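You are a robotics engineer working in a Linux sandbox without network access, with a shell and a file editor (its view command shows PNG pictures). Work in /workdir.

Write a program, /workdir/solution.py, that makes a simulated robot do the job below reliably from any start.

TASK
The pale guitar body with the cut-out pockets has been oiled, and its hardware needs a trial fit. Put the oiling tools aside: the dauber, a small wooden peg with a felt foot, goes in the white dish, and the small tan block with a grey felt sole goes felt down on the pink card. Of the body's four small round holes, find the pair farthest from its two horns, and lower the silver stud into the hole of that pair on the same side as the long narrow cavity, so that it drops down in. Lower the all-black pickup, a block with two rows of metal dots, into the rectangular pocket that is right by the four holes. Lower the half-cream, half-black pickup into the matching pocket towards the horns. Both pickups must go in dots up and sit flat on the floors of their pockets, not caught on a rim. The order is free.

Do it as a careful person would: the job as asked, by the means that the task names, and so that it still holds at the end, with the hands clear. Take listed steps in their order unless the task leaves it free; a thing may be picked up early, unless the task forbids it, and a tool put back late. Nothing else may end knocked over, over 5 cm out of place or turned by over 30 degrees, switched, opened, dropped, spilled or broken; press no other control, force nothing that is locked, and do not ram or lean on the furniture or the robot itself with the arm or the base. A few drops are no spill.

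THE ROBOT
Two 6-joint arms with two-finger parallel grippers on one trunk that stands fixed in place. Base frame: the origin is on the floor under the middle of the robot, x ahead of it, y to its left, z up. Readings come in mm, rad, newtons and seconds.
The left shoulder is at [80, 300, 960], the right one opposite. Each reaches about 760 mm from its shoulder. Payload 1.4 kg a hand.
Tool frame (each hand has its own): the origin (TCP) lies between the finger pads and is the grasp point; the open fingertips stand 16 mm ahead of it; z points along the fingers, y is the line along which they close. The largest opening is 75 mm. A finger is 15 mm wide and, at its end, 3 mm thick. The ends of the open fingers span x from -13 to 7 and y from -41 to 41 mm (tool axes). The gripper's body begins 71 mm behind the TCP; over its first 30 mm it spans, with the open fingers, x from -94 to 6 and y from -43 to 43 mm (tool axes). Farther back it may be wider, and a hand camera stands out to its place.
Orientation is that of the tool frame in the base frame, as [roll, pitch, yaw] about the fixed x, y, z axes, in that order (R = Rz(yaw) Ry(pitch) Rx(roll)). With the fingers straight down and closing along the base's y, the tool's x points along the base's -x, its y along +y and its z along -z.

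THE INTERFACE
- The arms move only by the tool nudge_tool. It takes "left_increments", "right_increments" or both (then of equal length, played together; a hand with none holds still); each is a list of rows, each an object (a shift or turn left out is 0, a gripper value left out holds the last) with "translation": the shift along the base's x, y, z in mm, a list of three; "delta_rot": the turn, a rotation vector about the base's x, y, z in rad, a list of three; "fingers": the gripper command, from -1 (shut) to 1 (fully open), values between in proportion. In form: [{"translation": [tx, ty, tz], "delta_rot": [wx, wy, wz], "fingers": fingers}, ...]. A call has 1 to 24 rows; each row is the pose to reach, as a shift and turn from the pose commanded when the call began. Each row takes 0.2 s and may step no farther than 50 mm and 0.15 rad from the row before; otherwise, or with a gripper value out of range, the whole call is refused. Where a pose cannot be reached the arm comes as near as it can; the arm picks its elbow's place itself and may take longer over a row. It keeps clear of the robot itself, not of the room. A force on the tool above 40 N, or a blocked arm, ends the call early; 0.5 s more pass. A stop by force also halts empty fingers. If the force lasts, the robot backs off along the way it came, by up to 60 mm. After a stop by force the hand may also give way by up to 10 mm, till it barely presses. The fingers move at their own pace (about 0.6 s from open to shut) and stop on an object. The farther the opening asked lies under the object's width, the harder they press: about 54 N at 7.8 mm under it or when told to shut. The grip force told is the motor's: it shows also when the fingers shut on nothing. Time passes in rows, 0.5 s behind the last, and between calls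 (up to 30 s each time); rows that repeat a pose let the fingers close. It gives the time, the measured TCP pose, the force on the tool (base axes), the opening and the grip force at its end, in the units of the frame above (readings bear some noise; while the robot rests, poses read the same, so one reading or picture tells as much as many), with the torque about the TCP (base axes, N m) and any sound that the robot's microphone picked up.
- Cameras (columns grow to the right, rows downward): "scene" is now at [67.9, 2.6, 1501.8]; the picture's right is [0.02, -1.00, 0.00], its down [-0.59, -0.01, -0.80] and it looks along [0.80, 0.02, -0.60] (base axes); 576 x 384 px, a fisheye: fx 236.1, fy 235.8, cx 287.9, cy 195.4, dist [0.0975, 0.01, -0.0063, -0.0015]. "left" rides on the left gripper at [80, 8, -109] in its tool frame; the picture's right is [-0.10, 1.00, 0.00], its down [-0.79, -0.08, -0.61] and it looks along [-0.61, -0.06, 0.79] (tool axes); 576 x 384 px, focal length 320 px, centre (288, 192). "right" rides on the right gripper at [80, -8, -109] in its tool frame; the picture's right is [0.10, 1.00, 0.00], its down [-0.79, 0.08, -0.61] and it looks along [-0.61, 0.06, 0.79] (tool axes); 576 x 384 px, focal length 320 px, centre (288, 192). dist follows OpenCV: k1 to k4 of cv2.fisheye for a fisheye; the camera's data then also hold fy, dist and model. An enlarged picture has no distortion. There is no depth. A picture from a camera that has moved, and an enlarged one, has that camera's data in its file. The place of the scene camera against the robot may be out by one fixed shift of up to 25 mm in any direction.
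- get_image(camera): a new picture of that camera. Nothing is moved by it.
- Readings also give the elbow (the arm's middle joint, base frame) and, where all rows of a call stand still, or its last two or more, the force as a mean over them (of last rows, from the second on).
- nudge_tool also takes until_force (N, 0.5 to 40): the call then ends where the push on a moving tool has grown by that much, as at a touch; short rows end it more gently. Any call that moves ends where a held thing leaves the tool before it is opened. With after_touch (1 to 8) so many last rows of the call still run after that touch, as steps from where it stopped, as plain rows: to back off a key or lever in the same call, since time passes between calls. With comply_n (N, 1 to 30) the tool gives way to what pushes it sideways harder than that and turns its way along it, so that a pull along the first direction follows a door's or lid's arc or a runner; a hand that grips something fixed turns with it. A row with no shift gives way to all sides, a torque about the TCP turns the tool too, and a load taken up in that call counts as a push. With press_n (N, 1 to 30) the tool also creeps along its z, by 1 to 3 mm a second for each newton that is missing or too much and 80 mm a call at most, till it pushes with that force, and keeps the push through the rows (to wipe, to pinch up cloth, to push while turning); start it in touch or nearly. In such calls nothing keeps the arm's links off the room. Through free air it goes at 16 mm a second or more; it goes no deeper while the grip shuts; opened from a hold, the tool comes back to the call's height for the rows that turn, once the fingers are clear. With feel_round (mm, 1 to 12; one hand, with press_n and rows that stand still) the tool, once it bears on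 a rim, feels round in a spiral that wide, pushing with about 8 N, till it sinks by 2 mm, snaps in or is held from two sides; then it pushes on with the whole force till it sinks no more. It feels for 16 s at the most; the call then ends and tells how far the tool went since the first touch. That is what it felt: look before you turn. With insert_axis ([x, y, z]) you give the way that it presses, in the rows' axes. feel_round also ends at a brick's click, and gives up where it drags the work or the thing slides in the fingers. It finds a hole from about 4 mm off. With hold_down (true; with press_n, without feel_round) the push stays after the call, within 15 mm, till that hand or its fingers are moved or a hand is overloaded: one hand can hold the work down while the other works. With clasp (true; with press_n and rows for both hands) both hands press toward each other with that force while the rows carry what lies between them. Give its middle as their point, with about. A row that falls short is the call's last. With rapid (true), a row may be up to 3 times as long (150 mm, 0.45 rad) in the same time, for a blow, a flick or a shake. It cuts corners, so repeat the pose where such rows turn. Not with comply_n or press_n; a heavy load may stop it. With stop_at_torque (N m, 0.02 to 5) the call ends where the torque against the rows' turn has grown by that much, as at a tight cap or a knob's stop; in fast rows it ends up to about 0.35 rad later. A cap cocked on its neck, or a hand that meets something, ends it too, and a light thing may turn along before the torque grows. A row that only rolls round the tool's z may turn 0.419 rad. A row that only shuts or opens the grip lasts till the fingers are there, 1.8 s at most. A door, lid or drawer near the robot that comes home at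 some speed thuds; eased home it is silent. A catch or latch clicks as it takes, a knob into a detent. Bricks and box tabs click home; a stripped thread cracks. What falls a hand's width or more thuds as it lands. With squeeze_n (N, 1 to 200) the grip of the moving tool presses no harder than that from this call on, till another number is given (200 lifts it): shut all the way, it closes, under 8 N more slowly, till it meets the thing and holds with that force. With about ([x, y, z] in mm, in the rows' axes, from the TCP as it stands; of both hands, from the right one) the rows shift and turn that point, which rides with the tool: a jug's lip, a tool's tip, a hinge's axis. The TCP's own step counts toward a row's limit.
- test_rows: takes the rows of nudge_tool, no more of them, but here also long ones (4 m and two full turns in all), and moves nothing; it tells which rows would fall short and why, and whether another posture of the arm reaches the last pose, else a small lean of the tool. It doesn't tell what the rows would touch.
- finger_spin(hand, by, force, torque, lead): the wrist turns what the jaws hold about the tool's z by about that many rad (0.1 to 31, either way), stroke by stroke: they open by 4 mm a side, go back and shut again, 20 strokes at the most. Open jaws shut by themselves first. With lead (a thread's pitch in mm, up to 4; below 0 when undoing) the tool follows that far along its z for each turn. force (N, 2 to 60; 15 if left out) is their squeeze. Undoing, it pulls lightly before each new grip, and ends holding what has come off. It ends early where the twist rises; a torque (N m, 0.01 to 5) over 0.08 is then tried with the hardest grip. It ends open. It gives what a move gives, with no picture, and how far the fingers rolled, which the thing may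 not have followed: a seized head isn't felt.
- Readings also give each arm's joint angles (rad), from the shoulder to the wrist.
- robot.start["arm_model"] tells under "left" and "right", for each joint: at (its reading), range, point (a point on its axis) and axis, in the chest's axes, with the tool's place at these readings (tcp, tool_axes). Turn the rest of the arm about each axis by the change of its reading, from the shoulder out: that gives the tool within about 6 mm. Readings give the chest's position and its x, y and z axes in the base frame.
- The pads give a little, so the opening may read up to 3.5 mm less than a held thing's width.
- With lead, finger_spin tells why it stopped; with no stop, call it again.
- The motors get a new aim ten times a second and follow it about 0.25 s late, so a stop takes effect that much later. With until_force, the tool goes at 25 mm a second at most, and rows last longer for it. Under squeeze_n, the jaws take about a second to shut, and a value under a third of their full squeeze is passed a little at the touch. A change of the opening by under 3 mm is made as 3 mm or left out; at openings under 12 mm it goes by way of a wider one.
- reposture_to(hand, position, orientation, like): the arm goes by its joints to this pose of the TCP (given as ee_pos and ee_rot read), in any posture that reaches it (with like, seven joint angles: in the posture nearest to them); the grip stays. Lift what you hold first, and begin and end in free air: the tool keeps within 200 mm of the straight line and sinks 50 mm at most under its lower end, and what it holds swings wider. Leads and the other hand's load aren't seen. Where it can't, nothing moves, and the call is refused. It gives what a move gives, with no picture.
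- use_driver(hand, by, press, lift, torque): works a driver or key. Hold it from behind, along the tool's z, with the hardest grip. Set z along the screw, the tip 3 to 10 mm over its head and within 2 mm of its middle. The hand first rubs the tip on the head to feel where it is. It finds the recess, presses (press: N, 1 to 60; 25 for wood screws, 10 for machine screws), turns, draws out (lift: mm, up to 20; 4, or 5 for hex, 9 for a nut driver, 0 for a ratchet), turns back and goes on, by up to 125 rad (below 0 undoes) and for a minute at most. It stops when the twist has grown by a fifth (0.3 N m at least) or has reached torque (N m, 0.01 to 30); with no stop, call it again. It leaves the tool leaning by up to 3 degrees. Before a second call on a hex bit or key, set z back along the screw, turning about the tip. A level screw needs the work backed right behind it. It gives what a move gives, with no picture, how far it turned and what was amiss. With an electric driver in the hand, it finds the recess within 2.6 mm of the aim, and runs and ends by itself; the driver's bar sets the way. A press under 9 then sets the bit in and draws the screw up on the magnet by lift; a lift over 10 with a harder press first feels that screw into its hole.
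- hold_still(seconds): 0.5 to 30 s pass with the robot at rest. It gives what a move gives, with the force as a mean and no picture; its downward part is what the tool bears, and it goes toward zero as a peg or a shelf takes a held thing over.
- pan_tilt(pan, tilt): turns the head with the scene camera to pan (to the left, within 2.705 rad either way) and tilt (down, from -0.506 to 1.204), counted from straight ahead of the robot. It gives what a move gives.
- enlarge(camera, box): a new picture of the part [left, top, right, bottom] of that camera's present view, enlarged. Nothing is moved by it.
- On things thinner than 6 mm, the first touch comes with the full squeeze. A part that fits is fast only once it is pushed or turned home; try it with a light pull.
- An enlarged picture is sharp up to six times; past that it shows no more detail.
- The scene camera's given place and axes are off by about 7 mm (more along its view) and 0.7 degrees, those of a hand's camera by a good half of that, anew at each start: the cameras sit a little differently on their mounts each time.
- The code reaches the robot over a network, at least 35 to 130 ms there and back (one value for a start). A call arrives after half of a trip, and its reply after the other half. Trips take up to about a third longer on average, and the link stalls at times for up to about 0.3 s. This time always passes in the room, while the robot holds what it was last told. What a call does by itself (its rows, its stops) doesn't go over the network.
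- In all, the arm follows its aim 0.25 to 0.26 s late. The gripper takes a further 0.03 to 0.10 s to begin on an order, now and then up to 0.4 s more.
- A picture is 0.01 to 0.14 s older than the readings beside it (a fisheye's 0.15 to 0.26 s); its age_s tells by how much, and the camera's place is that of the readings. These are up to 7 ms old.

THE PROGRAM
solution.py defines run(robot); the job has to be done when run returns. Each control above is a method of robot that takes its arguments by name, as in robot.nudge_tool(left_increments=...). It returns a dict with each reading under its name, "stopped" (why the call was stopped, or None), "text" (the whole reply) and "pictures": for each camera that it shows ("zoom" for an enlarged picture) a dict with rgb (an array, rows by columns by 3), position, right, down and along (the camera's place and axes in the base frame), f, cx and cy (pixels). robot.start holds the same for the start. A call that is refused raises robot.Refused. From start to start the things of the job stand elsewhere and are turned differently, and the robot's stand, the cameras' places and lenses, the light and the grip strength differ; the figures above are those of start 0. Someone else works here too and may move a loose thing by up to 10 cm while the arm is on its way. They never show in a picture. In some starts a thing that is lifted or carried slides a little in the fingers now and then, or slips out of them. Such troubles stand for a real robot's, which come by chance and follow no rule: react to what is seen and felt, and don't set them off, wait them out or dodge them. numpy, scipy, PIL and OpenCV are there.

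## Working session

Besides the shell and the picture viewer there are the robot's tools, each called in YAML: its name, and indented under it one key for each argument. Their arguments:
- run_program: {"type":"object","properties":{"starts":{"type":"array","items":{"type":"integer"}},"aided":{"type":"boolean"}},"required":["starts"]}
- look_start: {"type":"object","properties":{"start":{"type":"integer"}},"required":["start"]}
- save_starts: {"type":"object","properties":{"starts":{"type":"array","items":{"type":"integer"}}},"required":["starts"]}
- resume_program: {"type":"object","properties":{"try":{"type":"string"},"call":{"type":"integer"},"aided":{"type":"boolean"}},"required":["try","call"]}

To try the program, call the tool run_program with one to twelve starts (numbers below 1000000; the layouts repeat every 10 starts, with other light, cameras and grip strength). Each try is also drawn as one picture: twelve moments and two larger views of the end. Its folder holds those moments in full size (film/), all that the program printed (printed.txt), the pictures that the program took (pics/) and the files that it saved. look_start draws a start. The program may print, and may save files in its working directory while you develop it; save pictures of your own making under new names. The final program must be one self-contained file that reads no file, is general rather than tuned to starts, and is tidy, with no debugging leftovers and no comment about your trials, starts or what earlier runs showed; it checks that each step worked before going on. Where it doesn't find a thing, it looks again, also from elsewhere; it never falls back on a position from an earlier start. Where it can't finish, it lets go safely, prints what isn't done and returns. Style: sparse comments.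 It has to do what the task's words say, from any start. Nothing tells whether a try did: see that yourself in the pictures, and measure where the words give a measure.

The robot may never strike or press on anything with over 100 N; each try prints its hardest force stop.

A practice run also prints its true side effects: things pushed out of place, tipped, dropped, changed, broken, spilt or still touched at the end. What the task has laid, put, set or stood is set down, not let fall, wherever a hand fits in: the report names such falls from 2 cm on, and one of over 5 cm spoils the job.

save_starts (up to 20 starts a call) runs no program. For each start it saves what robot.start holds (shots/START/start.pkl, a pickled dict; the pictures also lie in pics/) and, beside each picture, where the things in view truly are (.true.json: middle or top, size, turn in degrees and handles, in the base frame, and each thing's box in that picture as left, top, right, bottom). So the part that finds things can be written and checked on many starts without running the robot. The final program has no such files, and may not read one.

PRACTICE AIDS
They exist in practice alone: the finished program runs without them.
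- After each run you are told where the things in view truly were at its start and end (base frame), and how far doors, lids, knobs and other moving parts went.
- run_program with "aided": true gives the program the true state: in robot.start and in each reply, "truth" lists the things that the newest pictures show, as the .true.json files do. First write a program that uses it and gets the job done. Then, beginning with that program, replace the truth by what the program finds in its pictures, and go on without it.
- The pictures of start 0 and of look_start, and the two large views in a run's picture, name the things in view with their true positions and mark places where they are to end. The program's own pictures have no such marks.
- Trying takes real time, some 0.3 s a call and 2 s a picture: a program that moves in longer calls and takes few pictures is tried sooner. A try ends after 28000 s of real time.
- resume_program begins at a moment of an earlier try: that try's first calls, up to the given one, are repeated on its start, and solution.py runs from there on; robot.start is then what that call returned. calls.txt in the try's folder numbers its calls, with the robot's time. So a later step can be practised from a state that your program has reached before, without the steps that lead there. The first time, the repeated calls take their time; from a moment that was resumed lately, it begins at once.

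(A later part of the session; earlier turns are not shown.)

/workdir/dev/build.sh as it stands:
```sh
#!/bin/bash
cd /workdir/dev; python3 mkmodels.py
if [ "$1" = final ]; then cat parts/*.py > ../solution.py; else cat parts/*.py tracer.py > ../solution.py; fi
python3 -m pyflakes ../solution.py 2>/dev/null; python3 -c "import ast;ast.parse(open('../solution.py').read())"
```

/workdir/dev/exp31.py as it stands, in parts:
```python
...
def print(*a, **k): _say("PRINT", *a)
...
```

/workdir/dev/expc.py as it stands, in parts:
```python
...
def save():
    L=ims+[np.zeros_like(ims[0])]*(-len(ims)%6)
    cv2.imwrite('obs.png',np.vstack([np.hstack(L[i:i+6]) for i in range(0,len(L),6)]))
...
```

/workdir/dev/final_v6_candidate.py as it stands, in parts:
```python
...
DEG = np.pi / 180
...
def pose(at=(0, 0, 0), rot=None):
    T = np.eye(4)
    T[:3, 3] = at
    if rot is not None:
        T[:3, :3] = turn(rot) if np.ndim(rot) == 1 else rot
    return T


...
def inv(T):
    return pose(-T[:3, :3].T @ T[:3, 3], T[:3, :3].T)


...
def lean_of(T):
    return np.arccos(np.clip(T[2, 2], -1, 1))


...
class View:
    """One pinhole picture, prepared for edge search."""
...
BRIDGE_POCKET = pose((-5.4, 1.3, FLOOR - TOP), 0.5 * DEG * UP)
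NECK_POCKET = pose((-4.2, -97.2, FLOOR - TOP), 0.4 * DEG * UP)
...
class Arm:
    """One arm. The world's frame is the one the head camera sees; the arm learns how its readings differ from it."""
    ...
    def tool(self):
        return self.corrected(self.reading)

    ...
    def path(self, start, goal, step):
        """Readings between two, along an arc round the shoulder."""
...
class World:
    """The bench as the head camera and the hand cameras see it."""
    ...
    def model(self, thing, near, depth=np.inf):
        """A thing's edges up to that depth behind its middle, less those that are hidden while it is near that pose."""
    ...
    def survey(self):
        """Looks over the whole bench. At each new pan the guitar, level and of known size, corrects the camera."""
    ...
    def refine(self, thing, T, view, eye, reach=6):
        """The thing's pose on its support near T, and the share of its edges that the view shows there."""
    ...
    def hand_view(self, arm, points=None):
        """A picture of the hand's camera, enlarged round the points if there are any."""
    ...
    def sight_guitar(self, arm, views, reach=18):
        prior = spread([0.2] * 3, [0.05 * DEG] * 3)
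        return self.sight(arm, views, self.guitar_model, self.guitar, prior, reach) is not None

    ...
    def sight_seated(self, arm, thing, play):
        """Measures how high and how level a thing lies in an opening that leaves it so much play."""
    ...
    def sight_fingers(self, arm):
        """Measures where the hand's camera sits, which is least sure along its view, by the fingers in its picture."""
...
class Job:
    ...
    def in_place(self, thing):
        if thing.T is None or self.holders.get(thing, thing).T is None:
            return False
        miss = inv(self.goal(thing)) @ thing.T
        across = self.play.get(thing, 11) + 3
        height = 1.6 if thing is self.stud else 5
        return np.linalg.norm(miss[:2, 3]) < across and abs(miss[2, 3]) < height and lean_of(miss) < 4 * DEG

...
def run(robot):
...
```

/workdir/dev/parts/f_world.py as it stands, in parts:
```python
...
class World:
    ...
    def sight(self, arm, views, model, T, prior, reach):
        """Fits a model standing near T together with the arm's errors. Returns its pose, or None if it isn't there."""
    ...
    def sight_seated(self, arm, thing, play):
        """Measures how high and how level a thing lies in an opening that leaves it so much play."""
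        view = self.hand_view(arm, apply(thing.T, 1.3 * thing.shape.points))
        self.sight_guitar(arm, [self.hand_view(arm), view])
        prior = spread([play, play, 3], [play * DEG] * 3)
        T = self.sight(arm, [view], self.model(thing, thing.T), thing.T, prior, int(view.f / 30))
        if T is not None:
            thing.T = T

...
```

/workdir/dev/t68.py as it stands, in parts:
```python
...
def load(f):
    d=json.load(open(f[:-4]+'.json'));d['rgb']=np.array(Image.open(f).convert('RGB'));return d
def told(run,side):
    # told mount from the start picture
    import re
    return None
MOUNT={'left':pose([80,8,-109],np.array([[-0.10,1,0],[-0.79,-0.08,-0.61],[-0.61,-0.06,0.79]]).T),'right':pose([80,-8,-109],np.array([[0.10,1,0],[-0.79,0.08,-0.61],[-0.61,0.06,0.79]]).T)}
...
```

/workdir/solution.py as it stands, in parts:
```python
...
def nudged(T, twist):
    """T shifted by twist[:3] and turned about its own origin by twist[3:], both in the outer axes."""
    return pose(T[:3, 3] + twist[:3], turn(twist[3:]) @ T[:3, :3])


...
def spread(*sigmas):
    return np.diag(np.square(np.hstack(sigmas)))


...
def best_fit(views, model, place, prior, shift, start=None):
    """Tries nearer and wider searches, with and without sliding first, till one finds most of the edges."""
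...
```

View /workdir/m.png

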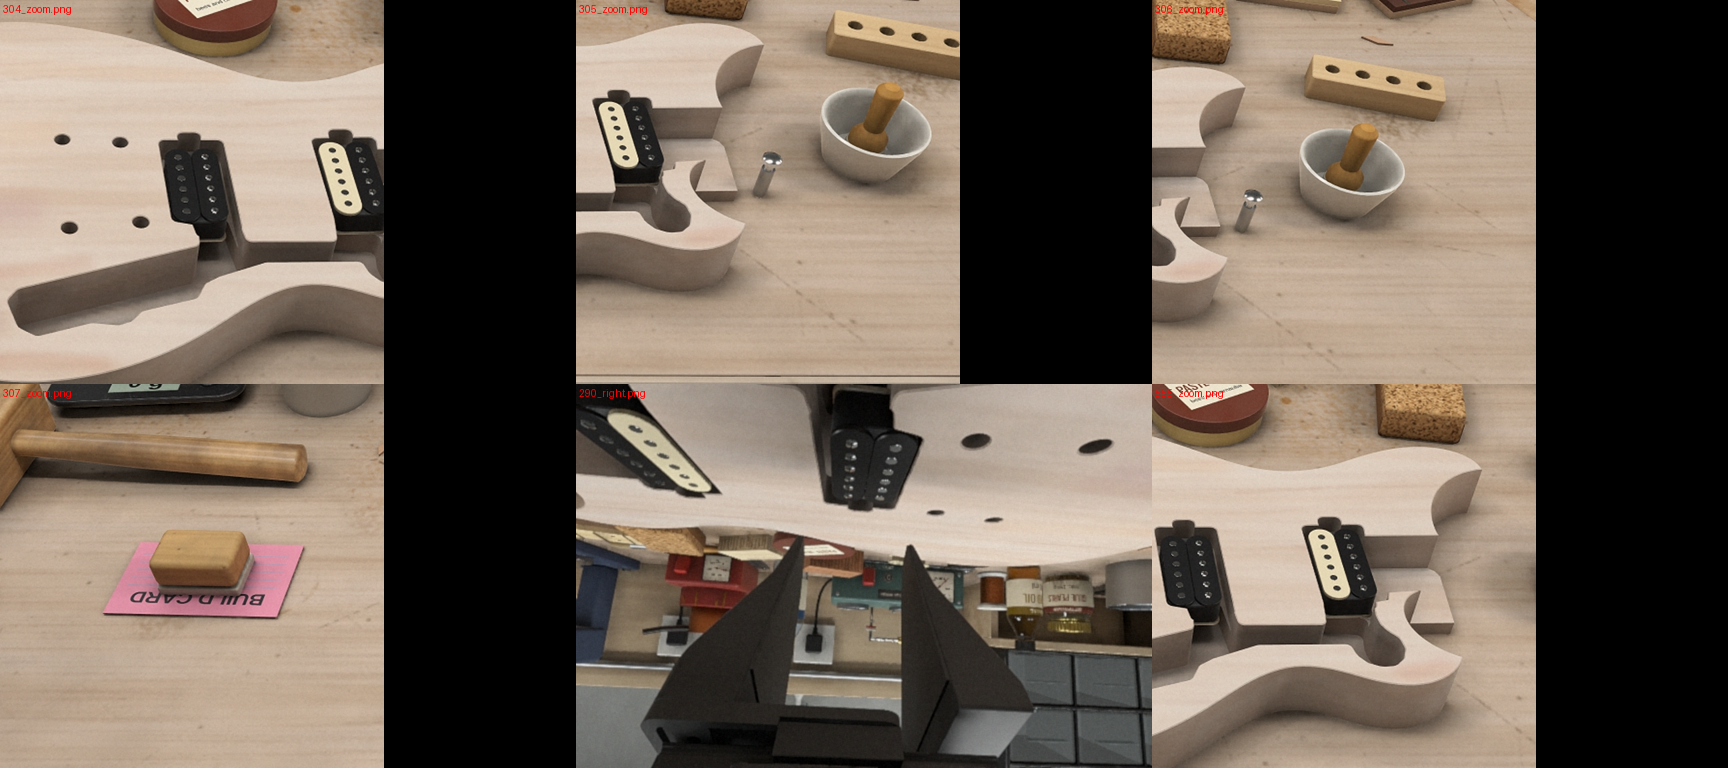

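```bash
cd /workdir/dev; cat > t72.py <<'E'
from t68 import *
import multiprocessing as mp
def one(run):
    cv2.setNumThreads(1)
    key=lambda f:int(os.path.basename(f).split('_')[0])
    Z=sorted(glob.glob(run+'/pics/*_zoom.png'),key=key);F=[json.load(open(f[:-4]+'.json')) for f in Z]
    k=max(k for k in range(len(Z)-3) if all(F[k+i]['position'][2]>1400 and F[k+i]['f']<900 for i in range(4)))
    w=World(None);w.take_tiles=lambda:[View(load(f)) for f in Z[k:k+4]];w.survey();out=[]
    for th,seat,f in ((w.things[2],NECK_POCKET,Z[k+6]),(w.things[3],BRIDGE_POCKET,Z[k+7])):
        v=View(load(f));goal=w.guitar@seat;T,s=w.refine(th,goal,v,v.told@w.eye_error);T,s=w.refine(th,T,v,v.told@w.eye_error)
        out+=[round(np.linalg.norm((inv(goal)@T)[:2,3]),1),round(s,2)]
    return run[-3:],*out
if __name__=='__main__':
    for r in mp.Pool(2).imap(one,['/workdir/runs/081_start%d'%k for k in (156,153,151,159)]): print(*r,flush=True)
E
time python3 t72.py
```

```text
156 1.4 0.96 4.1 0.91
153 4.3 0.91 2.9 0.83
151 1.4 0.95 2.3 0.67
159 1.2 0.93 2.4 0.77
real	0m10.491s
user	0m16.309s
sys	0m0.635s
```

```bash
cd /workdir/dev; cat > t73.py <<'E'
from t68 import *
import multiprocessing as mp
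key=lambda f:int(os.path.basename(f).split('_')[0])
def setup(run,side,nz,nw,k0):
    Z=sorted(glob.glob(run+'/pics/*_zoom.png'),key=key)
    w=World(None);w.take_tiles=lambda:[View(load(f)) for f in Z if k0<=key(f)<k0+4];w.survey()
    pic=load(sorted(glob.glob(run+f'/pics/*_{side}.png'),key=key)[1]);cur=[pic]
    def st(pic,gap):
        T=View(pic).told@inv(MOUNT[side]);return {side+'_ee_pos':T[:3,3],side+'_ee_rot':Rotation.from_matrix(T[:3,:3]).as_euler('xyz'),side+'_finger_gap':gap,'pictures':{side:pic}}
    zoom=load(f'{run}/pics/{nz}_zoom.png');wide=load(f'{run}/pics/{nw}_{side}.png')
    class R:
        start=st(pic,74.9)
        def get_image(self,camera): return {'pictures':{side:cur[0]}}
        def enlarge(self,camera,box): return {'pictures':{'zoom':zoom}}
    w.robot=R();arm=Arm(w.robot,side);assert w.sight_fingers(arm) and w.sight_guitar(arm,[w.hand_view(arm)],66);arm.calibrated=True
    cur[0]=wide;arm.state=st(wide,48);print(w.sight_guitar(arm,[w.hand_view(arm)],40))
    return w,arm,zoom
if __name__=='__main__':
    w,arm,zoom=setup('/workdir/runs/081_start156','right',289,290,297)
    w.things[2].T=w.guitar@NECK_POCKET;th=w.things[3];goal=w.guitar@BRIDGE_POCKET;ims=[]
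    for d in ((0,0),(1,0),(-1,0),(0,1),(0,-1),(-3.5,2)):
        th.T=pose([*d,0])@goal;w.sight_seated(arm,th,3.0);m=inv(goal)@th.T;print(d,m[:3,3],lean_of(m)/DEG)
        v=View(zoom);e=w.model(th,th.T)(v,inv(arm.tool@arm.mount)@th.T);im=v.rgb.copy()
        for p in e.pixels: cv2.circle(im,tuple(int(x+.5) for x in p),1,(0,255,0),-1)
        ims.append(im)
    Image.fromarray(np.vstack([np.hstack(ims[:3]),np.hstack(ims[3:])])).save('/workdir/m.png')
E
time python3 t73.py
```

```text
True
(0, 0) [0.21 3.19 3.48] 0.429031037384347
(1, 0) [0.3  3.18 3.51] 0.36963379281855413
(-1, 0) [-0.1   3.09  3.64] 0.4806899504970359
(0, 1) [0.   3.18 3.61] 0.5542668418436595
(0, -1) [-0.05  3.04  3.7 ] 0.45961451678745047
(-3.5, 2) [-3.54  2.62  0.39] 0.4455345992130295
real	0m19.457s
user	0m19.503s
sys	0m0.500s
```

View /workdir/m.png

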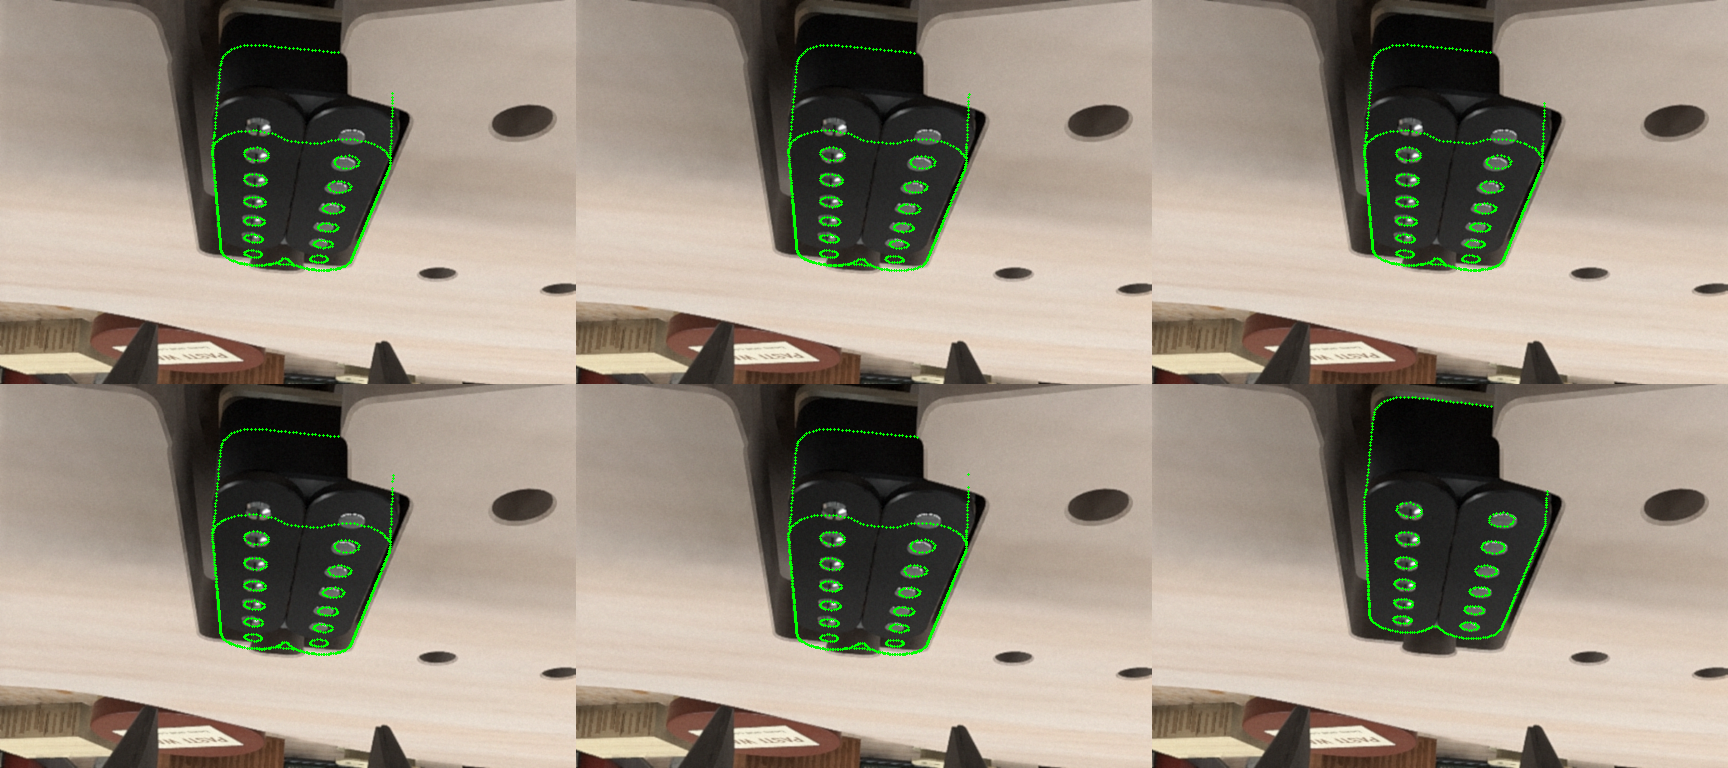

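```bash
cd /workdir/dev; cp -r parts parts_old_16; python3 - <<'E'
p='parts/f_world.py';s=open(p).read()
old='''        prior = spread([play, play, 3], [play * DEG] * 3)
        T = self.sight(arm, [view], self.model(thing, thing.T), thing.T, prior, int(view.f / 30))
        if T is not None:
'''
new='''        prior, eye = spread([play, play, 3], [play * DEG] * 3), arm.tool @ arm.mount

        def hits(T):
            return best_fit([view], self.model(thing, T), lambda x: inv(eye) @ nudged(T, x), prior, (reach, 3)).hits
        reach = int(view.f / 30)
        slides = (0, 4, -4) if thing.period else (0,)  # the rows of dots also match one dot off
        near = max((thing.T @ pose((slide, 0, 0)) for slide in slides), key=hits)
        T = self.sight(arm, [view], self.model(thing, near), near, prior, reach)
        if T is not None:
'''
new=new.replace("prior, eye = spread([play, play, 3], [play * DEG] * 3), arm.tool @ arm.mount","prior, eye, reach = spread([play, play, 3], [play * DEG] * 3), arm.tool @ arm.mount, int(view.f / 30)").replace("        reach = int(view.f / 30)\n","")
assert old in s;open(p,'w').write(s.replace(old,new))
E
./build.sh final; awk 'length>120' ../solution.py | wc -l
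cat > t74.py <<'E'
from t73 import *
def one(a):
    cv2.setNumThreads(1)
    run,j=a
    P=sorted(glob.glob(run+'/pics/*.png'),key=key);c=[]
    for a,b,n in zip(P,P[1:],P[2:]):
        if 'zoom' in a and key(b)==key(a)+1 and ('left' in b or 'right' in b) and 'scene' in n: c.append((key(a),key(b),'left' if 'left' in b else 'right',key(n)+1))
    nz,nw,side,k0=c[j]
    w,arm,zoom=setup(run,side,'%03d'%nz,'%03d'%nw,k0);th=w.things[2+j];goal=w.guitar@(NECK_POCKET,BRIDGE_POCKET)[j]
    th.T=goal;w.sight_seated(arm,th,3.0);m=inv(goal)@th.T
    return run[-3:],th.name[:5],m[:3,3],round(lean_of(m)/DEG,1)
if __name__=='__main__':
    for r in mp.Pool(2).imap(one,[('/workdir/runs/081_start%d'%k,j) for k in (156,153,151,159) for j in (1,0)]): print(*r,flush=True)
E
time python3 t74.py | grep -v True
```

```text
0
156 black [0. 0. 0.] 0.0
156 cream [0. 0. 0.] 0.0
153 black [0. 0. 0.] 0.0
153 cream [0. 0. 0.] 0.0
151 black [0. 0. 0.] 0.0
151 cream [0. 0. 0.] 0.0
159 black [0. 0. 0.] 0.0
False
False
159 cream [0. 0. 0.] 0.0
real	0m33.136s
user	0m50.753s
sys	0m1.146s
```

```bash
cd /workdir/dev; sed -i 's/nz,nw,side,k0=c\[j\]/nz,nw,side,k0=c[2+j]/; s/return run\[-3:\],th.name/return run[-3:],nz,len(c),th.name/' t74.py; time python3 t74.py | grep -v True
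```

```text
156 289 5 black [-5.02  2.57  1.33] 0.9
156 177 5 cream [-0.44 -0.04  1.43] 0.7
153 238 5 black [0.82 0.74 0.54] 0.3
153 182 5 cream [2.41 0.24 1.6 ] 1.0
151 294 5 black [ 6.39 -2.53  1.83] 1.0
151 179 5 cream [0.04 0.46 1.34] 0.6
159 262 5 black [-2.23 -1.49  0.63] 0.6
159 167 5 cream [-0.67  0.21  1.58] 0.7
real	0m35.638s
user	1m1.016s
sys	0m1.708s
```

```bash
cd /workdir/dev; cp parts_old_16/f_world.py parts/f_world.py; python3 - <<'E'
p='parts/g_job.py';s=open(p).read()
old="        across = self.play.get(thing, 11) + 3\n"
new="        across = 2 * self.play[thing] + 3 if thing in self.seats else 14\n"
assert old in s;open(p,'w').write(s.replace(old,new))
E
./build.sh final; diff final_v6_candidate.py ../solution.py; cp ../solution.py final_v7_candidate.py
```

```text
1774c1774
<         across = self.play.get(thing, 11) + 3
---
>         across = 2 * self.play[thing] + 3 if thing in self.seats else 14
```

run_program:
  starts: [156,161,162,163,164,165,166,167,168,169,170]
  aided: false

```text
start 156: the program ran to its end; ended at 499 s after 396 calls; force stops 0; side effects: none; picture: runs/082_start156/film.png
truly, at the start (base frame, mm): lower tailpiece hole top [572.0, -22.0, 916.0], turned -15.0 degrees; felt oil dauber middle [614.0, -213.0, 943.0], turned -90.0 degrees; felt waxing block middle [580.0, 90.0, 958.0], turned -90.0 degrees; build card middle [633.0, 349.0, 901.0], turned 88.0 degrees; black pickup middle [686.0, 230.0, 910.0], turned -19.0 degrees; bridge pickup pocket top [613.0, -105.0, 924.0], turned -90.0 degrees; neck pickup pocket top [614.0, -203.0, 924.0], turned -90.0 degrees; tool drawer middle [650.0, 320.0, 740.0], slid to 0.0 (shut 0.0, open 360.0); hardware drawer middle [650.0, -460.0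, 740.0], slid to 0.0 (shut 0.0, open 360.0); guitar body middle [619.0, -106.0, 921.0], turned -90.0 degrees; clamp drawer middle [650.0, -70.0, 740.0], slid to 0.0 (shut 0.0, open 360.0); drilled stud holder middle [755.0, -450.0, 911.0], turned -108.0 degrees; wooden mallet middle [762.0, 455.0, 930.0], turned 88.0 degrees
truly, at the end (base frame, mm): bridge stud middle [572.0, -22.0, 935.0], turned -61.0 degrees; lower tailpiece hole top [572.0, -22.0, 916.0], turned -15.0 degrees; felt oil dauber middle [640.0, -384.0, 936.0], turned -107.0 degrees; white oil dish middle [636.0, -383.0, 918.0], turned -77.0 degrees; felt waxing block middle [634.0, 348.0, 918.0], turned -92.0 degrees; build card middle [633.0, 349.0, 901.0], turned 88.0 degrees; black pickup middle [617.0, -106.0, 934.0], turned -89.0 degrees; bridge pickup pocket top [613.0, -105.0, 924.0], turned -90.0 degrees; cream striped pickup middle [616.0, -205.0, 934.0], turned -88.0 degrees; neck pickup pocket top [614.0, -203.0, 924.0], turned -90.0 degrees
truly, parts that move: tool drawer slides from 0 (shut) to 360 (open) mm: 0 at the start, 0 to 0 on the way, 0 at the end; hardware drawer slides from 0 (shut) to 360 (open) mm: 0 at the start, 0 to 0 on the way, 0 at the end; clamp drawer slides from 0 (shut) to 360 (open) mm: 0 at the start, 0 to 0 on the way, 0 at the end; rosewood board middle fret slides from 0 (shut) to 2 (open) mm: 0 at the start, 0 to 0 on the way, 0 at the end; bench scale tare button slides from 0 (shut) to 2 (open) mm: -0 at the start, -0 to -0 on the way, -0 at the end
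Everything is in place.

start 161: the program ran to its end; ended at 514 s after 398 calls; force stops 0; side effects: none; picture: runs/082_start161/film.png
truly, at the start (base frame, mm): lower tailpiece hole top [522.0, 28.0, 916.0], turned -15.0 degrees; felt oil dauber middle [564.0, -163.0, 943.0], turned -90.0 degrees; felt waxing block middle [530.0, 140.0, 958.0], turned -90.0 degrees; build card middle [460.0, 447.0, 901.0], turned 138.0 degrees; black pickup middle [567.0, 328.0, 910.0], turned -121.0 degrees; bridge pickup pocket top [563.0, -55.0, 924.0], turned -90.0 degrees; cream striped pickup middle [460.0, -270.0, 910.0], turned -90.0 degrees; neck pickup pocket top [564.0, -153.0, 924.0], turned -90.0 degrees; tool drawer middle [600.0, 370.0, 740.0], slid to 0.0 (shut 0.0, open 360.0); hardware drawer middle [600.0, -410.0, 740.0], slid to 0.0 (shut 0.0, open 360.0); guitar body middle [569.0, -56.0, 921.0], turned -90.0 degrees; drilled stud holder middle [705.0, -400.0, 911.0], turned -108.0 degrees; clamp drawer middle [600.0, -20.0, 740.0], slid to 0.0 (shut 0.0, open 360.0)
truly, at the end (base frame, mm): bridge stud middle [522.0, 28.0, 934.0], turned -60.0 degrees; lower tailpiece hole top [522.0, 28.0, 916.0], turned -15.0 degrees; felt oil dauber middle [502.0, -420.0, 936.0], turned -117.0 degrees; white oil dish middle [501.0, -419.0, 918.0], turned 48.0 degrees; felt waxing block middle [459.0, 448.0, 918.0], turned -42.0 degrees; build card middle [460.0, 447.0, 901.0], turned 138.0 degrees; black pickup middle [565.0, -58.0, 934.0], turned -88.0 degrees; bridge pickup pocket top [563.0, -55.0, 924.0], turned -90.0 degrees; cream striped pickup middle [567.0, -155.0, 934.0], turned -89.0 degrees; neck pickup pocket top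 [564.0, -153.0, 924.0], turned -90.0 degrees
truly, parts that move: tool drawer slides from 0 (shut) to 360 (open) mm: 0 at the start, 0 to 0 on the way, 0 at the end; hardware drawer slides from 0 (shut) to 360 (open) mm: 0 at the start, 0 to 0 on the way, 0 at the end; clamp drawer slides from 0 (shut) to 360 (open) mm: 0 at the start, 0 to 0 on the way, 0 at the end; maple board middle fret slides from 0 (shut) to 2 (open) mm: 0 at the start, 0 to 0 on the way, 0 at the end; rosewood board middle fret slides from 0 (shut) to 2 (open) mm: 0 at the start, 0 to 0 on the way, 0 at the end; bench scale tare button slides from 0 (shut) to 2 (open) mm: -0 at the start, -0 to -0 on the way, -0 at the end
the cream and black pickup is not where it was
Everything is in place.

start 162: the program ran to its end; ended at 435 s after 341 calls; force stops 0; side effects: none; picture: runs/082_start162/film.png
truly, at the start (base frame, mm): lower tailpiece hole top [522.0, 28.0, 916.0], turned -15.0 degrees; felt oil dauber middle [564.0, -163.0, 943.0], turned -90.0 degrees; felt waxing block middle [530.0, 140.0, 958.0], turned -90.0 degrees; black pickup middle [474.0, 311.0, 910.0], turned -49.0 degrees; bridge pickup pocket top [563.0, -55.0, 924.0], turned -90.0 degrees; cream striped pickup middle [460.0, -270.0, 910.0], turned -90.0 degrees; neck pickup pocket top [564.0, -153.0, 924.0], turned -90.0 degrees; tool drawer middle [600.0, 370.0, 740.0], slid to 0.0 (shut 0.0, open 360.0); hardware drawer middle [600.0, -410.0, 740.0], slid to 0.0 (shut 0.0, open 360.0); guitar body middle [569.0, -56.0, 921.0], turned -90.0 degrees; drilled stud holder middle [705.0, -400.0, 911.0], turned -108.0 degrees; clamp drawer middle [600.0, -20.0, 740.0], slid to 0.0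 (shut 0.0, open 360.0)
truly, at the end (base frame, mm): bridge stud middle [522.0, 28.0, 934.0], turned -60.0 degrees; lower tailpiece hole top [522.0, 28.0, 916.0], turned -15.0 degrees; felt oil dauber middle [538.0, -419.0, 936.0], turned -119.0 degrees; white oil dish middle [538.0, -420.0, 918.0], turned -34.0 degrees; felt waxing block middle [542.0, 438.0, 918.0], turned -59.0 degrees; build card middle [542.0, 436.0, 901.0], turned -59.0 degrees; black pickup middle [565.0, -54.0, 934.0], turned -89.0 degrees; bridge pickup pocket top [563.0, -55.0, 924.0], turned -90.0 degrees; cream striped pickup middle [565.0, -154.0, 934.0], turned -90.0 degrees; neck pickup pocket top [564.0, -153.0, 924.0], turned -90.0 degrees; wooden mallet middle [712.0, 505.0, 930.0], turned 88.0 degrees
truly, parts that move: tool drawer slides from 0 (shut) to 360 (open) mm: 0 at the start, 0 to 0 on the way, 0 at the end; hardware drawer slides from 0 (shut) to 360 (open) mm: 0 at the start, 0 to 0 on the way, 0 at the end; clamp drawer slides from 0 (shut) to 360 (open) mm: 0 at the start, 0 to 0 on the way, 0 at the end; maple board middle fret slides from 0 (shut) to 2 (open) mm: 0 at the start, 0 to 0 on the way, 0 at the end; rosewood board middle fret slides from 0 (shut) to 2 (open) mm: 0 at the start, 0 to 0 on the way, 0 at the end
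the felt block is not where it was
Everything is in place.

start 163: the program ran to its end; ended at 428 s after 348 calls; force stops 0; side effects: none; picture: runs/082_start163/film.png
truly, at the start (base frame, mm): lower tailpiece hole top [572.0, 78.0, 916.0], turned -15.0 degrees; felt oil dauber middle [614.0, -113.0, 943.0], turned -90.0 degrees; white oil dish middle [636.0, -332.0, 918.0], turned 49.0 degrees; felt waxing block middle [580.0, 190.0, 958.0], turned -90.0 degrees; build card middle [488.0, 367.0, 901.0], turned -72.0 degrees; bridge pickup pocket top [613.0, -5.0, 924.0], turned -90.0 degrees; cream striped pickup middle [510.0, -220.0, 910.0], turned -90.0 degrees; neck pickup pocket top [614.0, -103.0, 924.0], turned -90.0 degrees; hardware drawer middle [650.0, -360.0, 740.0], slid to 0.0 (shut 0.0, open 360.0); tool drawer middle [650.0, 420.0, 740.0], slid to 0.0 (shut 0.0, open 360.0); guitar body middle [619.0, -6.0, 921.0], turned -90.0 degrees; drilled stud holder middle [755.0, -350.0, 911.0], turned -108.0 degrees; clamp drawer middle [650.0, 30.0, 740.0], slid to 0.0 (shut 0.0, open 360.0)
truly, at the end (base frame, mm): bridge stud middle [572.0, 78.0, 934.0], turned -65.0 degrees; lower tailpiece hole top [572.0, 78.0, 916.0], turned -15.0 degrees; felt oil dauber middle [639.0, -332.0, 936.0], turned -111.0 degrees; white oil dish middle [636.0, -332.0, 918.0], turned 49.0 degrees; felt waxing block middle [490.0, 369.0, 918.0], turned -71.0 degrees; build card middle [489.0, 368.0, 901.0], turned -72.0 degrees; black pickup middle [614.0, -5.0, 934.0], turned 91.0 degrees; bridge pickup pocket top [613.0, -5.0, 924.0], turned -90.0 degrees; cream striped pickup middle [616.0, -104.0, 934.0], turned -88.0 degrees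; neck pickup pocket top [614.0, -103.0, 924.0], turned -90.0 degrees
truly, parts that move: hardware drawer slides from 0 (shut) to 360 (open) mm: 0 at the start, 0 to 0 on the way, 0 at the end; tool drawer slides from 0 (shut) to 360 (open) mm: 0 at the start, 0 to 0 on the way, 0 at the end; clamp drawer slides from 0 (shut) to 360 (open) mm: 0 at the start, 0 to 0 on the way, 0 at the end; maple board middle fret slides from 0 (shut) to 2 (open) mm: 0 at the start, 0 to 0 on the way, 0 at the end; rosewood board middle fret slides from 0 (shut) to 2 (open) mm: 0 at the start, 0 to 0 on the way, 0 at the end; bench scale tare button slides from 0 (shut) to 2 (open) mm: -0 at the start, -0 to -0 on the way, -0 at the end
Everything is in place.

start 164: the program ran to its end; ended at 480 s after 385 calls; force stops 0; side effects: none; picture: runs/082_start164/film.png
truly, at the start (base frame, mm): lower tailpiece hole top [572.0, 78.0, 916.0], turned -15.0 degrees; felt oil dauber middle [614.0, -113.0, 943.0], turned -90.0 degrees; felt waxing block middle [580.0, 190.0, 958.0], turned -90.0 degrees; build card middle [502.0, 415.0, 901.0], turned 172.0 degrees; black pickup middle [593.0, 260.0, 910.0], turned 95.0 degrees; bridge pickup pocket top [613.0, -5.0, 924.0], turned -90.0 degrees; cream striped pickup middle [510.0, -220.0, 910.0], turned -90.0 degrees; neck pickup pocket top [614.0, -103.0, 924.0], turned -90.0 degrees; hardware drawer middle [650.0, -360.0, 740.0], slid to 0.0 (shut 0.0, open 360.0); tool drawer middle [650.0, 420.0, 740.0], slid to 0.0 (shut 0.0, open 360.0); guitar body middle [619.0, -6.0, 921.0], turned -90.0 degrees; drilled stud holder middle [755.0, -350.0, 911.0], turned -108.0 degrees; clamp drawer middle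 [650.0, 30.0, 740.0], slid to 0.0 (shut 0.0, open 360.0)
truly, at the end (base frame, mm): bridge stud middle [572.0, 78.0, 934.0], turned -64.0 degrees; lower tailpiece hole top [572.0, 78.0, 916.0], turned -15.0 degrees; felt oil dauber middle [603.0, -401.0, 936.0], turned -119.0 degrees; white oil dish middle [599.0, -400.0, 918.0], turned 128.0 degrees; felt waxing block middle [503.0, 415.0, 918.0], turned -8.0 degrees; build card middle [502.0, 415.0, 901.0], turned 172.0 degrees; black pickup middle [614.0, -5.0, 934.0], turned 91.0 degrees; bridge pickup pocket top [613.0, -5.0, 924.0], turned -90.0 degrees; cream striped pickup middle [618.0, -105.0, 934.0], turned -89.0 degrees; neck pickup pocket top [614.0, -103.0, 924.0], turned -90.0 degrees
truly, parts that move: hardware drawer slides from 0 (shut) to 360 (open) mm: 0 at the start, 0 to 0 on the way, 0 at the end; tool drawer slides from 0 (shut) to 360 (open) mm: 0 at the start, 0 to 0 on the way, 0 at the end; clamp drawer slides from 0 (shut) to 360 (open) mm: 0 at the start, 0 to 0 on the way, 0 at the end; maple board middle fret slides from 0 (shut) to 2 (open) mm: 0 at the start, 0 to 0 on the way, 0 at the end; bench scale tare button slides from 0 (shut) to 2 (open) mm: -0 at the start, -0 to -0 on the way, -0 at the end; rosewood board middle fret slides from 0 (shut) to 2 (open) mm: 0 at the start, 0 to 0 on the way, 0 at the end
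Everything is in place.

start 165: the program ran to its end; ended at 417 s after 340 calls; force stops 0; side effects: none; picture: runs/082_start165/film.png
truly, at the start (base frame, mm): bridge stud middle [550.0, -250.0, 918.0], turned -90.0 degrees; lower tailpiece hole top [522.0, 28.0, 916.0], turned -15.0 degrees; felt oil dauber middle [564.0, -163.0, 943.0], turned -90.0 degrees; white oil dish middle [591.0, -431.0, 918.0], turned -80.0 degrees; felt waxing block middle [530.0, 140.0, 958.0], turned -90.0 degrees; build card middle [439.0, 428.0, 901.0], turned 177.0 degrees; black pickup middle [468.0, 315.0, 910.0], turned 127.0 degrees; bridge pickup pocket top [563.0, -55.0, 924.0], turned -90.0 degrees; cream striped pickup middle [460.0, -270.0, 910.0], turned -90.0 degrees; neck pickup pocket top [564.0, -153.0, 924.0], turned -90.0 degrees; tool drawer middle [600.0, 370.0, 740.0], slid to 0.0 (shut 0.0, open 360.0); hardware drawer middle [600.0, -410.0, 740.0], slid to 0.0 (shut 0.0, open 360.0); guitar body middle [569.0, -56.0, 921.0], turned -90.0 degrees; drilled stud holder middle [705.0, -400.0, 911.0], turned -108.0 degrees; clamp drawer middle [600.0, -20.0, 740.0], slid to 0.0 (shut 0.0, open 360.0)
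truly, at the end (base frame, mm): bridge stud middle [522.0, 28.0, 934.0], turned -60.0 degrees; lower tailpiece hole top [522.0, 28.0, 916.0], turned -15.0 degrees; felt oil dauber middle [592.0, -432.0, 936.0], turned -119.0 degrees; white oil dish middle [591.0, -431.0, 918.0], turned -79.0 degrees; felt waxing block middle [441.0, 430.0, 918.0], turned -3.0 degrees; build card middle [439.0, 428.0, 901.0], turned 177.0 degrees; black pickup middle [563.0, -57.0, 934.0], turned 91.0 degrees; bridge pickup pocket top [563.0, -55.0, 924.0], turned -90.0 degrees; cream striped pickup middle [566.0, -153.0, 934.0], turned -89.0 degrees; neck pickup pocket top [564.0, -153.0, 924.0], turned -90.0 degrees
truly, parts that move: tool drawer slides from 0 (shut) to 360 (open) mm: 0 at the start, 0 to 0 on the way, 0 at the end; hardware drawer slides from 0 (shut) to 360 (open) mm: 0 at the start, 0 to 0 on the way, 0 at the end; clamp drawer slides from 0 (shut) to 360 (open) mm: 0 at the start, 0 to 0 on the way, 0 at the end; maple board middle fret slides from 0 (shut) to 2 (open) mm: 0 at the start, 0 to 0 on the way, 0 at the end; bench scale tare button slides from 0 (shut) to 2 (open) mm: -0 at the start, -0 to -0 on the way, -0 at the end
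Everything is in place.

start 166: the program ran to its end; ended at 667 s after 488 calls; force stops 0; side effects: none; picture: runs/082_start166/film.png
truly, at the start (base frame, mm): bridge stud middle [600.0, -300.0, 918.0], turned -90.0 degrees; lower tailpiece hole top [572.0, -22.0, 916.0], turned -15.0 degrees; felt oil dauber middle [614.0, -213.0, 943.0], turned -90.0 degrees; felt waxing block middle [580.0, 90.0, 958.0], turned -90.0 degrees; build card middle [633.0, 349.0, 901.0], turned 88.0 degrees; black pickup middle [686.0, 230.0, 910.0], turned -19.0 degrees; bridge pickup pocket top [613.0, -105.0, 924.0], turned -90.0 degrees; cream striped pickup middle [510.0, -320.0, 910.0], turned -90.0 degrees; neck pickup pocket top [614.0, -203.0, 924.0], turned -90.0 degrees; tool drawer middle [650.0, 320.0, 740.0], slid to 0.0 (shut 0.0, open 360.0); hardware drawer middle [650.0, -460.0, 740.0], slid to 0.0 (shut 0.0, open 360.0); guitar body middle [619.0, -106.0, 921.0], turned -90.0 degrees; clamp drawer middle [650.0, -70.0, 740.0], slid to 0.0 (shut 0.0, open 360.0); drilled stud holder middle [755.0, -450.0, 911.0], turned -108.0 degrees; wooden mallet middle [762.0, 455.0, 930.0], turned 88.0 degrees
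truly, at the end (base frame, mm): bridge stud middle [572.0, -22.0, 934.0], turned -62.0 degrees; lower tailpiece hole top [572.0, -22.0, 916.0], turned -15.0 degrees; felt oil dauber middle [637.0, -384.0, 936.0], turned -111.0 degrees; white oil dish middle [636.0, -383.0, 918.0], turned -77.0 degrees; felt waxing block middle [633.0, 348.0, 918.0], turned -92.0 degrees; build card middle [633.0, 349.0, 901.0], turned 88.0 degrees; black pickup middle [616.0, -106.0, 934.0], turned -90.0 degrees; bridge pickup pocket top [613.0, -105.0, 924.0], turned -90.0 degrees; cream striped pickup middle [617.0, -204.0, 934.0], turned -90.0 degrees; neck pickup pocket top [614.0, -203.0, 924.0], turned -90.0 degrees
truly, parts that move: tool drawer slides from 0 (shut) to 360 (open) mm: 0 at the start, 0 to 0 on the way, 0 at the end; hardware drawer slides from 0 (shut) to 360 (open) mm: 0 at the start, 0 to 0 on the way, 0 at the end; clamp drawer slides from 0 (shut) to 360 (open) mm: 0 at the start, 0 to 0 on the way, 0 at the end; maple board middle fret slides from 0 (shut) to 2 (open) mm: 0 at the start, 0 to 0 on the way, 0 at the end; rosewood board middle fret slides from 0 (shut) to 2 (open) mm: 0 at the start, 0 to 0 on the way, 0 at the end; bench scale tare button slides from 0 (shut) to 2 (open) mm: -0 at the start, -0 to -0 on the way, -0 at the end
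the right arm was stopped: stopped in row 4 (right hand): the held thing left the tool; the commanded pose is now the measured one
the cream and black pickup slipped out of the fingers
Everything is in place.

start 167: the program ran to its end; ended at 481 s after 378 calls; force stops 0; side effects: none; picture: runs/082_start167/film.png
truly, at the start (base frame, mm): bridge stud middle [550.0, -250.0, 918.0], turned -90.0 degrees; lower tailpiece hole top [522.0, 28.0, 916.0], turned -15.0 degrees; felt oil dauber middle [564.0, -163.0, 943.0], turned -90.0 degrees; white oil dish middle [497.0, -395.0, 918.0], turned -118.0 degrees; felt waxing block middle [530.0, 140.0, 958.0], turned -90.0 degrees; build card middle [482.0, 449.0, 901.0], turned 67.0 degrees; black pickup middle [612.0, 243.0, 910.0], turned 103.0 degrees; bridge pickup pocket top [563.0, -55.0, 924.0], turned -90.0 degrees; cream striped pickup middle [460.0, -270.0, 910.0], turned -90.0 degrees; neck pickup pocket top [564.0, -153.0, 924.0], turned -90.0 degrees; tool drawer middle [600.0, 370.0, 740.0], slid to 0.0 (shut 0.0, open 360.0); hardware drawer middle [600.0, -410.0, 740.0], slid to 0.0 (shut 0.0, open 360.0); guitar body middle [569.0, -56.0, 921.0], turned -90.0 degrees; drilled stud holder middle [705.0, -400.0, 911.0], turned -108.0 degrees; clamp drawer middle [600.0, -20.0, 740.0], slid to 0.0 (shut 0.0, open 360.0)
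truly, at the end (base frame, mm): bridge stud middle [522.0, 28.0, 935.0], turned -61.0 degrees; lower tailpiece hole top [522.0, 28.0, 916.0], turned -15.0 degrees; felt oil dauber middle [500.0, -395.0, 936.0], turned -117.0 degrees; white oil dish middle [497.0, -395.0, 918.0], turned -118.0 degrees; felt waxing block middle [482.0, 449.0, 918.0], turned -113.0 degrees; build card middle [482.0, 449.0, 901.0], turned 67.0 degrees; black pickup middle [563.0, -54.0, 934.0], turned 92.0 degrees; bridge pickup pocket top [563.0, -55.0, 924.0], turned -90.0 degrees; cream striped pickup middle [566.0, -154.0, 934.0], turned -89.0 degrees; neck pickup pocket top [564.0, -153.0, 924.0], turned -90.0 degrees
truly, parts that move: tool drawer slides from 0 (shut) to 360 (open) mm: 0 at the start, 0 to 0 on the way, 0 at the end; hardware drawer slides from 0 (shut) to 360 (open) mm: 0 at the start, 0 to 0 on the way, 0 at the end; clamp drawer slides from 0 (shut) to 360 (open) mm: 0 at the start, 0 to 0 on the way, 0 at the end; maple board middle fret slides from 0 (shut) to 2 (open) mm: 0 at the start, 0 to 0 on the way, 0 at the end; bench scale tare button slides from 0 (shut) to 2 (open) mm: -0 at the start, -0 to -0 on the way, -0 at the end
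Everything is in place.

start 168: the program ran to its end; ended at 433 s after 328 calls; force stops 0; side effects: none; picture: runs/082_start168/film.png
truly, at the start (base frame, mm): lower tailpiece hole top [522.0, 78.0, 916.0], turned -15.0 degrees; felt oil dauber middle [564.0, -113.0, 943.0], turned -90.0 degrees; white oil dish middle [584.0, -450.0, 918.0], turned 3.0 degrees; felt waxing block middle [530.0, 190.0, 958.0], turned -90.0 degrees; build card middle [447.0, 302.0, 901.0], turned 76.0 degrees; black pickup middle [559.0, 351.0, 910.0], turned 31.0 degrees; bridge pickup pocket top [563.0, -5.0, 924.0], turned -90.0 degrees; cream striped pickup middle [460.0, -220.0, 910.0], turned -90.0 degrees; neck pickup pocket top [564.0, -103.0, 924.0], turned -90.0 degrees; hardware drawer middle [600.0, -360.0, 740.0], slid to 0.0 (shut 0.0, open 360.0); tool drawer middle [600.0, 420.0, 740.0], slid to 0.0 (shut 0.0, open 360.0); guitar body middle [569.0, -6.0, 921.0], turned -90.0 degrees; drilled stud holder middle [705.0, -350.0, 911.0], turned -108.0 degrees; clamp drawer middle [600.0, 30.0, 740.0], slid to 0.0 (shut 0.0, open 360.0)
truly, at the end (base frame, mm): bridge stud middle [522.0, 78.0, 934.0], turned -62.0 degrees; lower tailpiece hole top [522.0, 78.0, 916.0], turned -15.0 degrees; felt oil dauber middle [587.0, -450.0, 936.0], turned -125.0 degrees; white oil dish middle [584.0, -450.0, 918.0], turned 3.0 degrees; felt waxing block middle [445.0, 302.0, 918.0], turned -103.0 degrees; build card middle [447.0, 302.0, 901.0], turned 76.0 degrees; black pickup middle [565.0, -6.0, 934.0], turned 92.0 degrees; bridge pickup pocket top [563.0, -5.0, 924.0], turned -90.0 degrees; cream striped pickup middle [568.0, -106.0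, 934.0], turned -90.0 degrees; neck pickup pocket top [564.0, -103.0, 924.0], turned -90.0 degrees; wooden mallet middle [712.0, 555.0, 930.0], turned 88.0 degrees
truly, parts that move: hardware drawer slides from 0 (shut) to 360 (open) mm: 0 at the start, 0 to 0 on the way, 0 at the end; tool drawer slides from 0 (shut) to 360 (open) mm: 0 at the start, 0 to 0 on the way, 0 at the end; clamp drawer slides from 0 (shut) to 360 (open) mm: 0 at the start, 0 to 0 on the way, 0 at the end; maple board middle fret slides from 0 (shut) to 2 (open) mm: 0 at the start, 0 to 0 on the way, 0 at the end; rosewood board middle fret slides from 0 (shut) to 2 (open) mm: 0 at the start, 0 to 0 on the way, 0 at the end; bench scale tare button slides from 0 (shut) to 2 (open) mm: -0 at the start, -0 to -0 on the way, -0 at the end
Everything is in place.

start 169: the program ran to its end; ended at 496 s after 410 calls; force stops 0; side effects: none; picture: runs/082_start169/film.png
truly, at the start (base frame, mm): lower tailpiece hole top [522.0, 28.0, 916.0], turned -15.0 degrees; felt oil dauber middle [564.0, -163.0, 943.0], turned -90.0 degrees; white oil dish middle [547.0, -370.0, 918.0], turned -52.0 degrees; felt waxing block middle [530.0, 140.0, 958.0], turned -90.0 degrees; build card middle [447.0, 485.0, 901.0], turned -134.0 degrees; black pickup middle [469.0, 287.0, 910.0], turned -159.0 degrees; bridge pickup pocket top [563.0, -55.0, 924.0], turned -90.0 degrees; cream striped pickup middle [460.0, -270.0, 910.0], turned -90.0 degrees; neck pickup pocket top [564.0, -153.0, 924.0], turned -90.0 degrees; tool drawer middle [600.0, 370.0, 740.0], slid to 0.0 (shut 0.0, open 360.0); hardware drawer middle [600.0, -410.0, 740.0], slid to 0.0 (shut 0.0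, open 360.0); guitar body middle [569.0, -56.0, 921.0], turned -90.0 degrees; drilled stud holder middle [705.0, -400.0, 911.0], turned -108.0 degrees; clamp drawer middle [600.0, -20.0, 740.0], slid to 0.0 (shut 0.0, open 360.0)
truly, at the end (base frame, mm): bridge stud middle [522.0, 28.0, 935.0], turned -62.0 degrees; lower tailpiece hole top [522.0, 28.0, 916.0], turned -15.0 degrees; felt oil dauber middle [548.0, -370.0, 936.0], turned -114.0 degrees; white oil dish middle [547.0, -370.0, 918.0], turned -52.0 degrees; felt waxing block middle [448.0, 484.0, 918.0], turned -134.0 degrees; build card middle [447.0, 485.0, 901.0], turned -134.0 degrees; black pickup middle [564.0, -55.0, 934.0], turned -88.0 degrees; bridge pickup pocket top [563.0, -55.0, 924.0], turned -90.0 degrees; cream striped pickup middle [567.0, -155.0, 934.0], turned -89.0 degrees; neck pickup pocket top [564.0, -153.0, 924.0], turned -90.0 degrees
truly, parts that move: tool drawer slides from 0 (shut) to 360 (open) mm: 0 at the start, 0 to 0 on the way, 0 at the end; hardware drawer slides from 0 (shut) to 360 (open) mm: 0 at the start, 0 to 0 on the way, 0 at the end; clamp drawer slides from 0 (shut) to 360 (open) mm: 0 at the start, 0 to 0 on the way, 0 at the end; maple board middle fret slides from 0 (shut) to 2 (open) mm: 0 at the start, 0 to 0 on the way, 0 at the end; rosewood board middle fret slides from 0 (shut) to 2 (open) mm: 0 at the start, 0 to 0 on the way, 0 at the end
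the felt block is not where it was
Everything is in place.

start 170: the program ran to its end; ended at 546 s after 445 calls; force stops 0; side effects: none; picture: runs/082_start170/film.png
truly, at the start (base frame, mm): bridge stud middle [600.0, -250.0, 918.0], turned -90.0 degrees; lower tailpiece hole top [572.0, 28.0, 916.0], turned -15.0 degrees; felt oil dauber middle [614.0, -163.0, 943.0], turned -90.0 degrees; white oil dish middle [670.0, -356.0, 918.0], turned 178.0 degrees; felt waxing block middle [580.0, 140.0, 958.0], turned -90.0 degrees; build card middle [491.0, 444.0, 901.0], turned -108.0 degrees; black pickup middle [562.0, 267.0, 910.0], turned 22.0 degrees; bridge pickup pocket top [613.0, -55.0, 924.0], turned -90.0 degrees; cream striped pickup middle [510.0, -270.0, 910.0], turned -90.0 degrees; neck pickup pocket top [614.0, -153.0, 924.0], turned -90.0 degrees; tool drawer middle [650.0, 370.0, 740.0], slid to 0.0 (shut 0.0, open 360.0); hardware drawer middle [650.0, -410.0, 740.0], slid to 0.0 (shut 0.0, open 360.0); drilled stud holder middle [755.0, -400.0, 911.0], turned -108.0 degrees; guitar body middle [619.0, -56.0, 921.0], turned -90.0 degrees; clamp drawer middle [650.0, -20.0, 740.0], slid to 0.0 (shut 0.0, open 360.0)
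truly, at the end (base frame, mm): bridge stud middle [572.0, 28.0, 934.0], turned -63.0 degrees; lower tailpiece hole top [572.0, 28.0, 916.0], turned -15.0 degrees; felt oil dauber middle [673.0, -355.0, 936.0], turned -108.0 degrees; white oil dish middle [670.0, -356.0, 918.0], turned 178.0 degrees; felt waxing block middle [494.0, 443.0, 918.0], turned -108.0 degrees; build card middle [493.0, 443.0, 901.0], turned -109.0 degrees; black pickup middle [618.0, -55.0, 934.0], turned 91.0 degrees; bridge pickup pocket top [613.0, -55.0, 924.0], turned -90.0 degrees; cream striped pickup middle [617.0, -153.0, 934.0], turned -89.0 degrees; neck pickup pocket top [614.0, -153.0, 924.0], turned -90.0 degrees
truly, parts that move: tool drawer slides from 0 (shut) to 360 (open) mm: 0 at the start, 0 to 0 on the way, 0 at the end; hardware drawer slides from 0 (shut) to 360 (open) mm: 0 at the start, 0 to 0 on the way, 0 at the end; clamp drawer slides from 0 (shut) to 360 (open) mm: 0 at the start, 0 to 0 on the way, 0 at the end; maple board middle fret slides from 0 (shut) to 2 (open) mm: 0 at the start, 0 to 0 on the way, 0 at the end; rosewood board middle fret slides from 0 (shut) to 2 (open) mm: 0 at the start, 0 to 0 on the way, 0 at the end; bench scale tare button slides from 0 (shut) to 2 (open) mm: -0 at the start, -0 to -0 on the way, -0 at the end
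the cream and black pickup is not where it was
Everything is in place.
```

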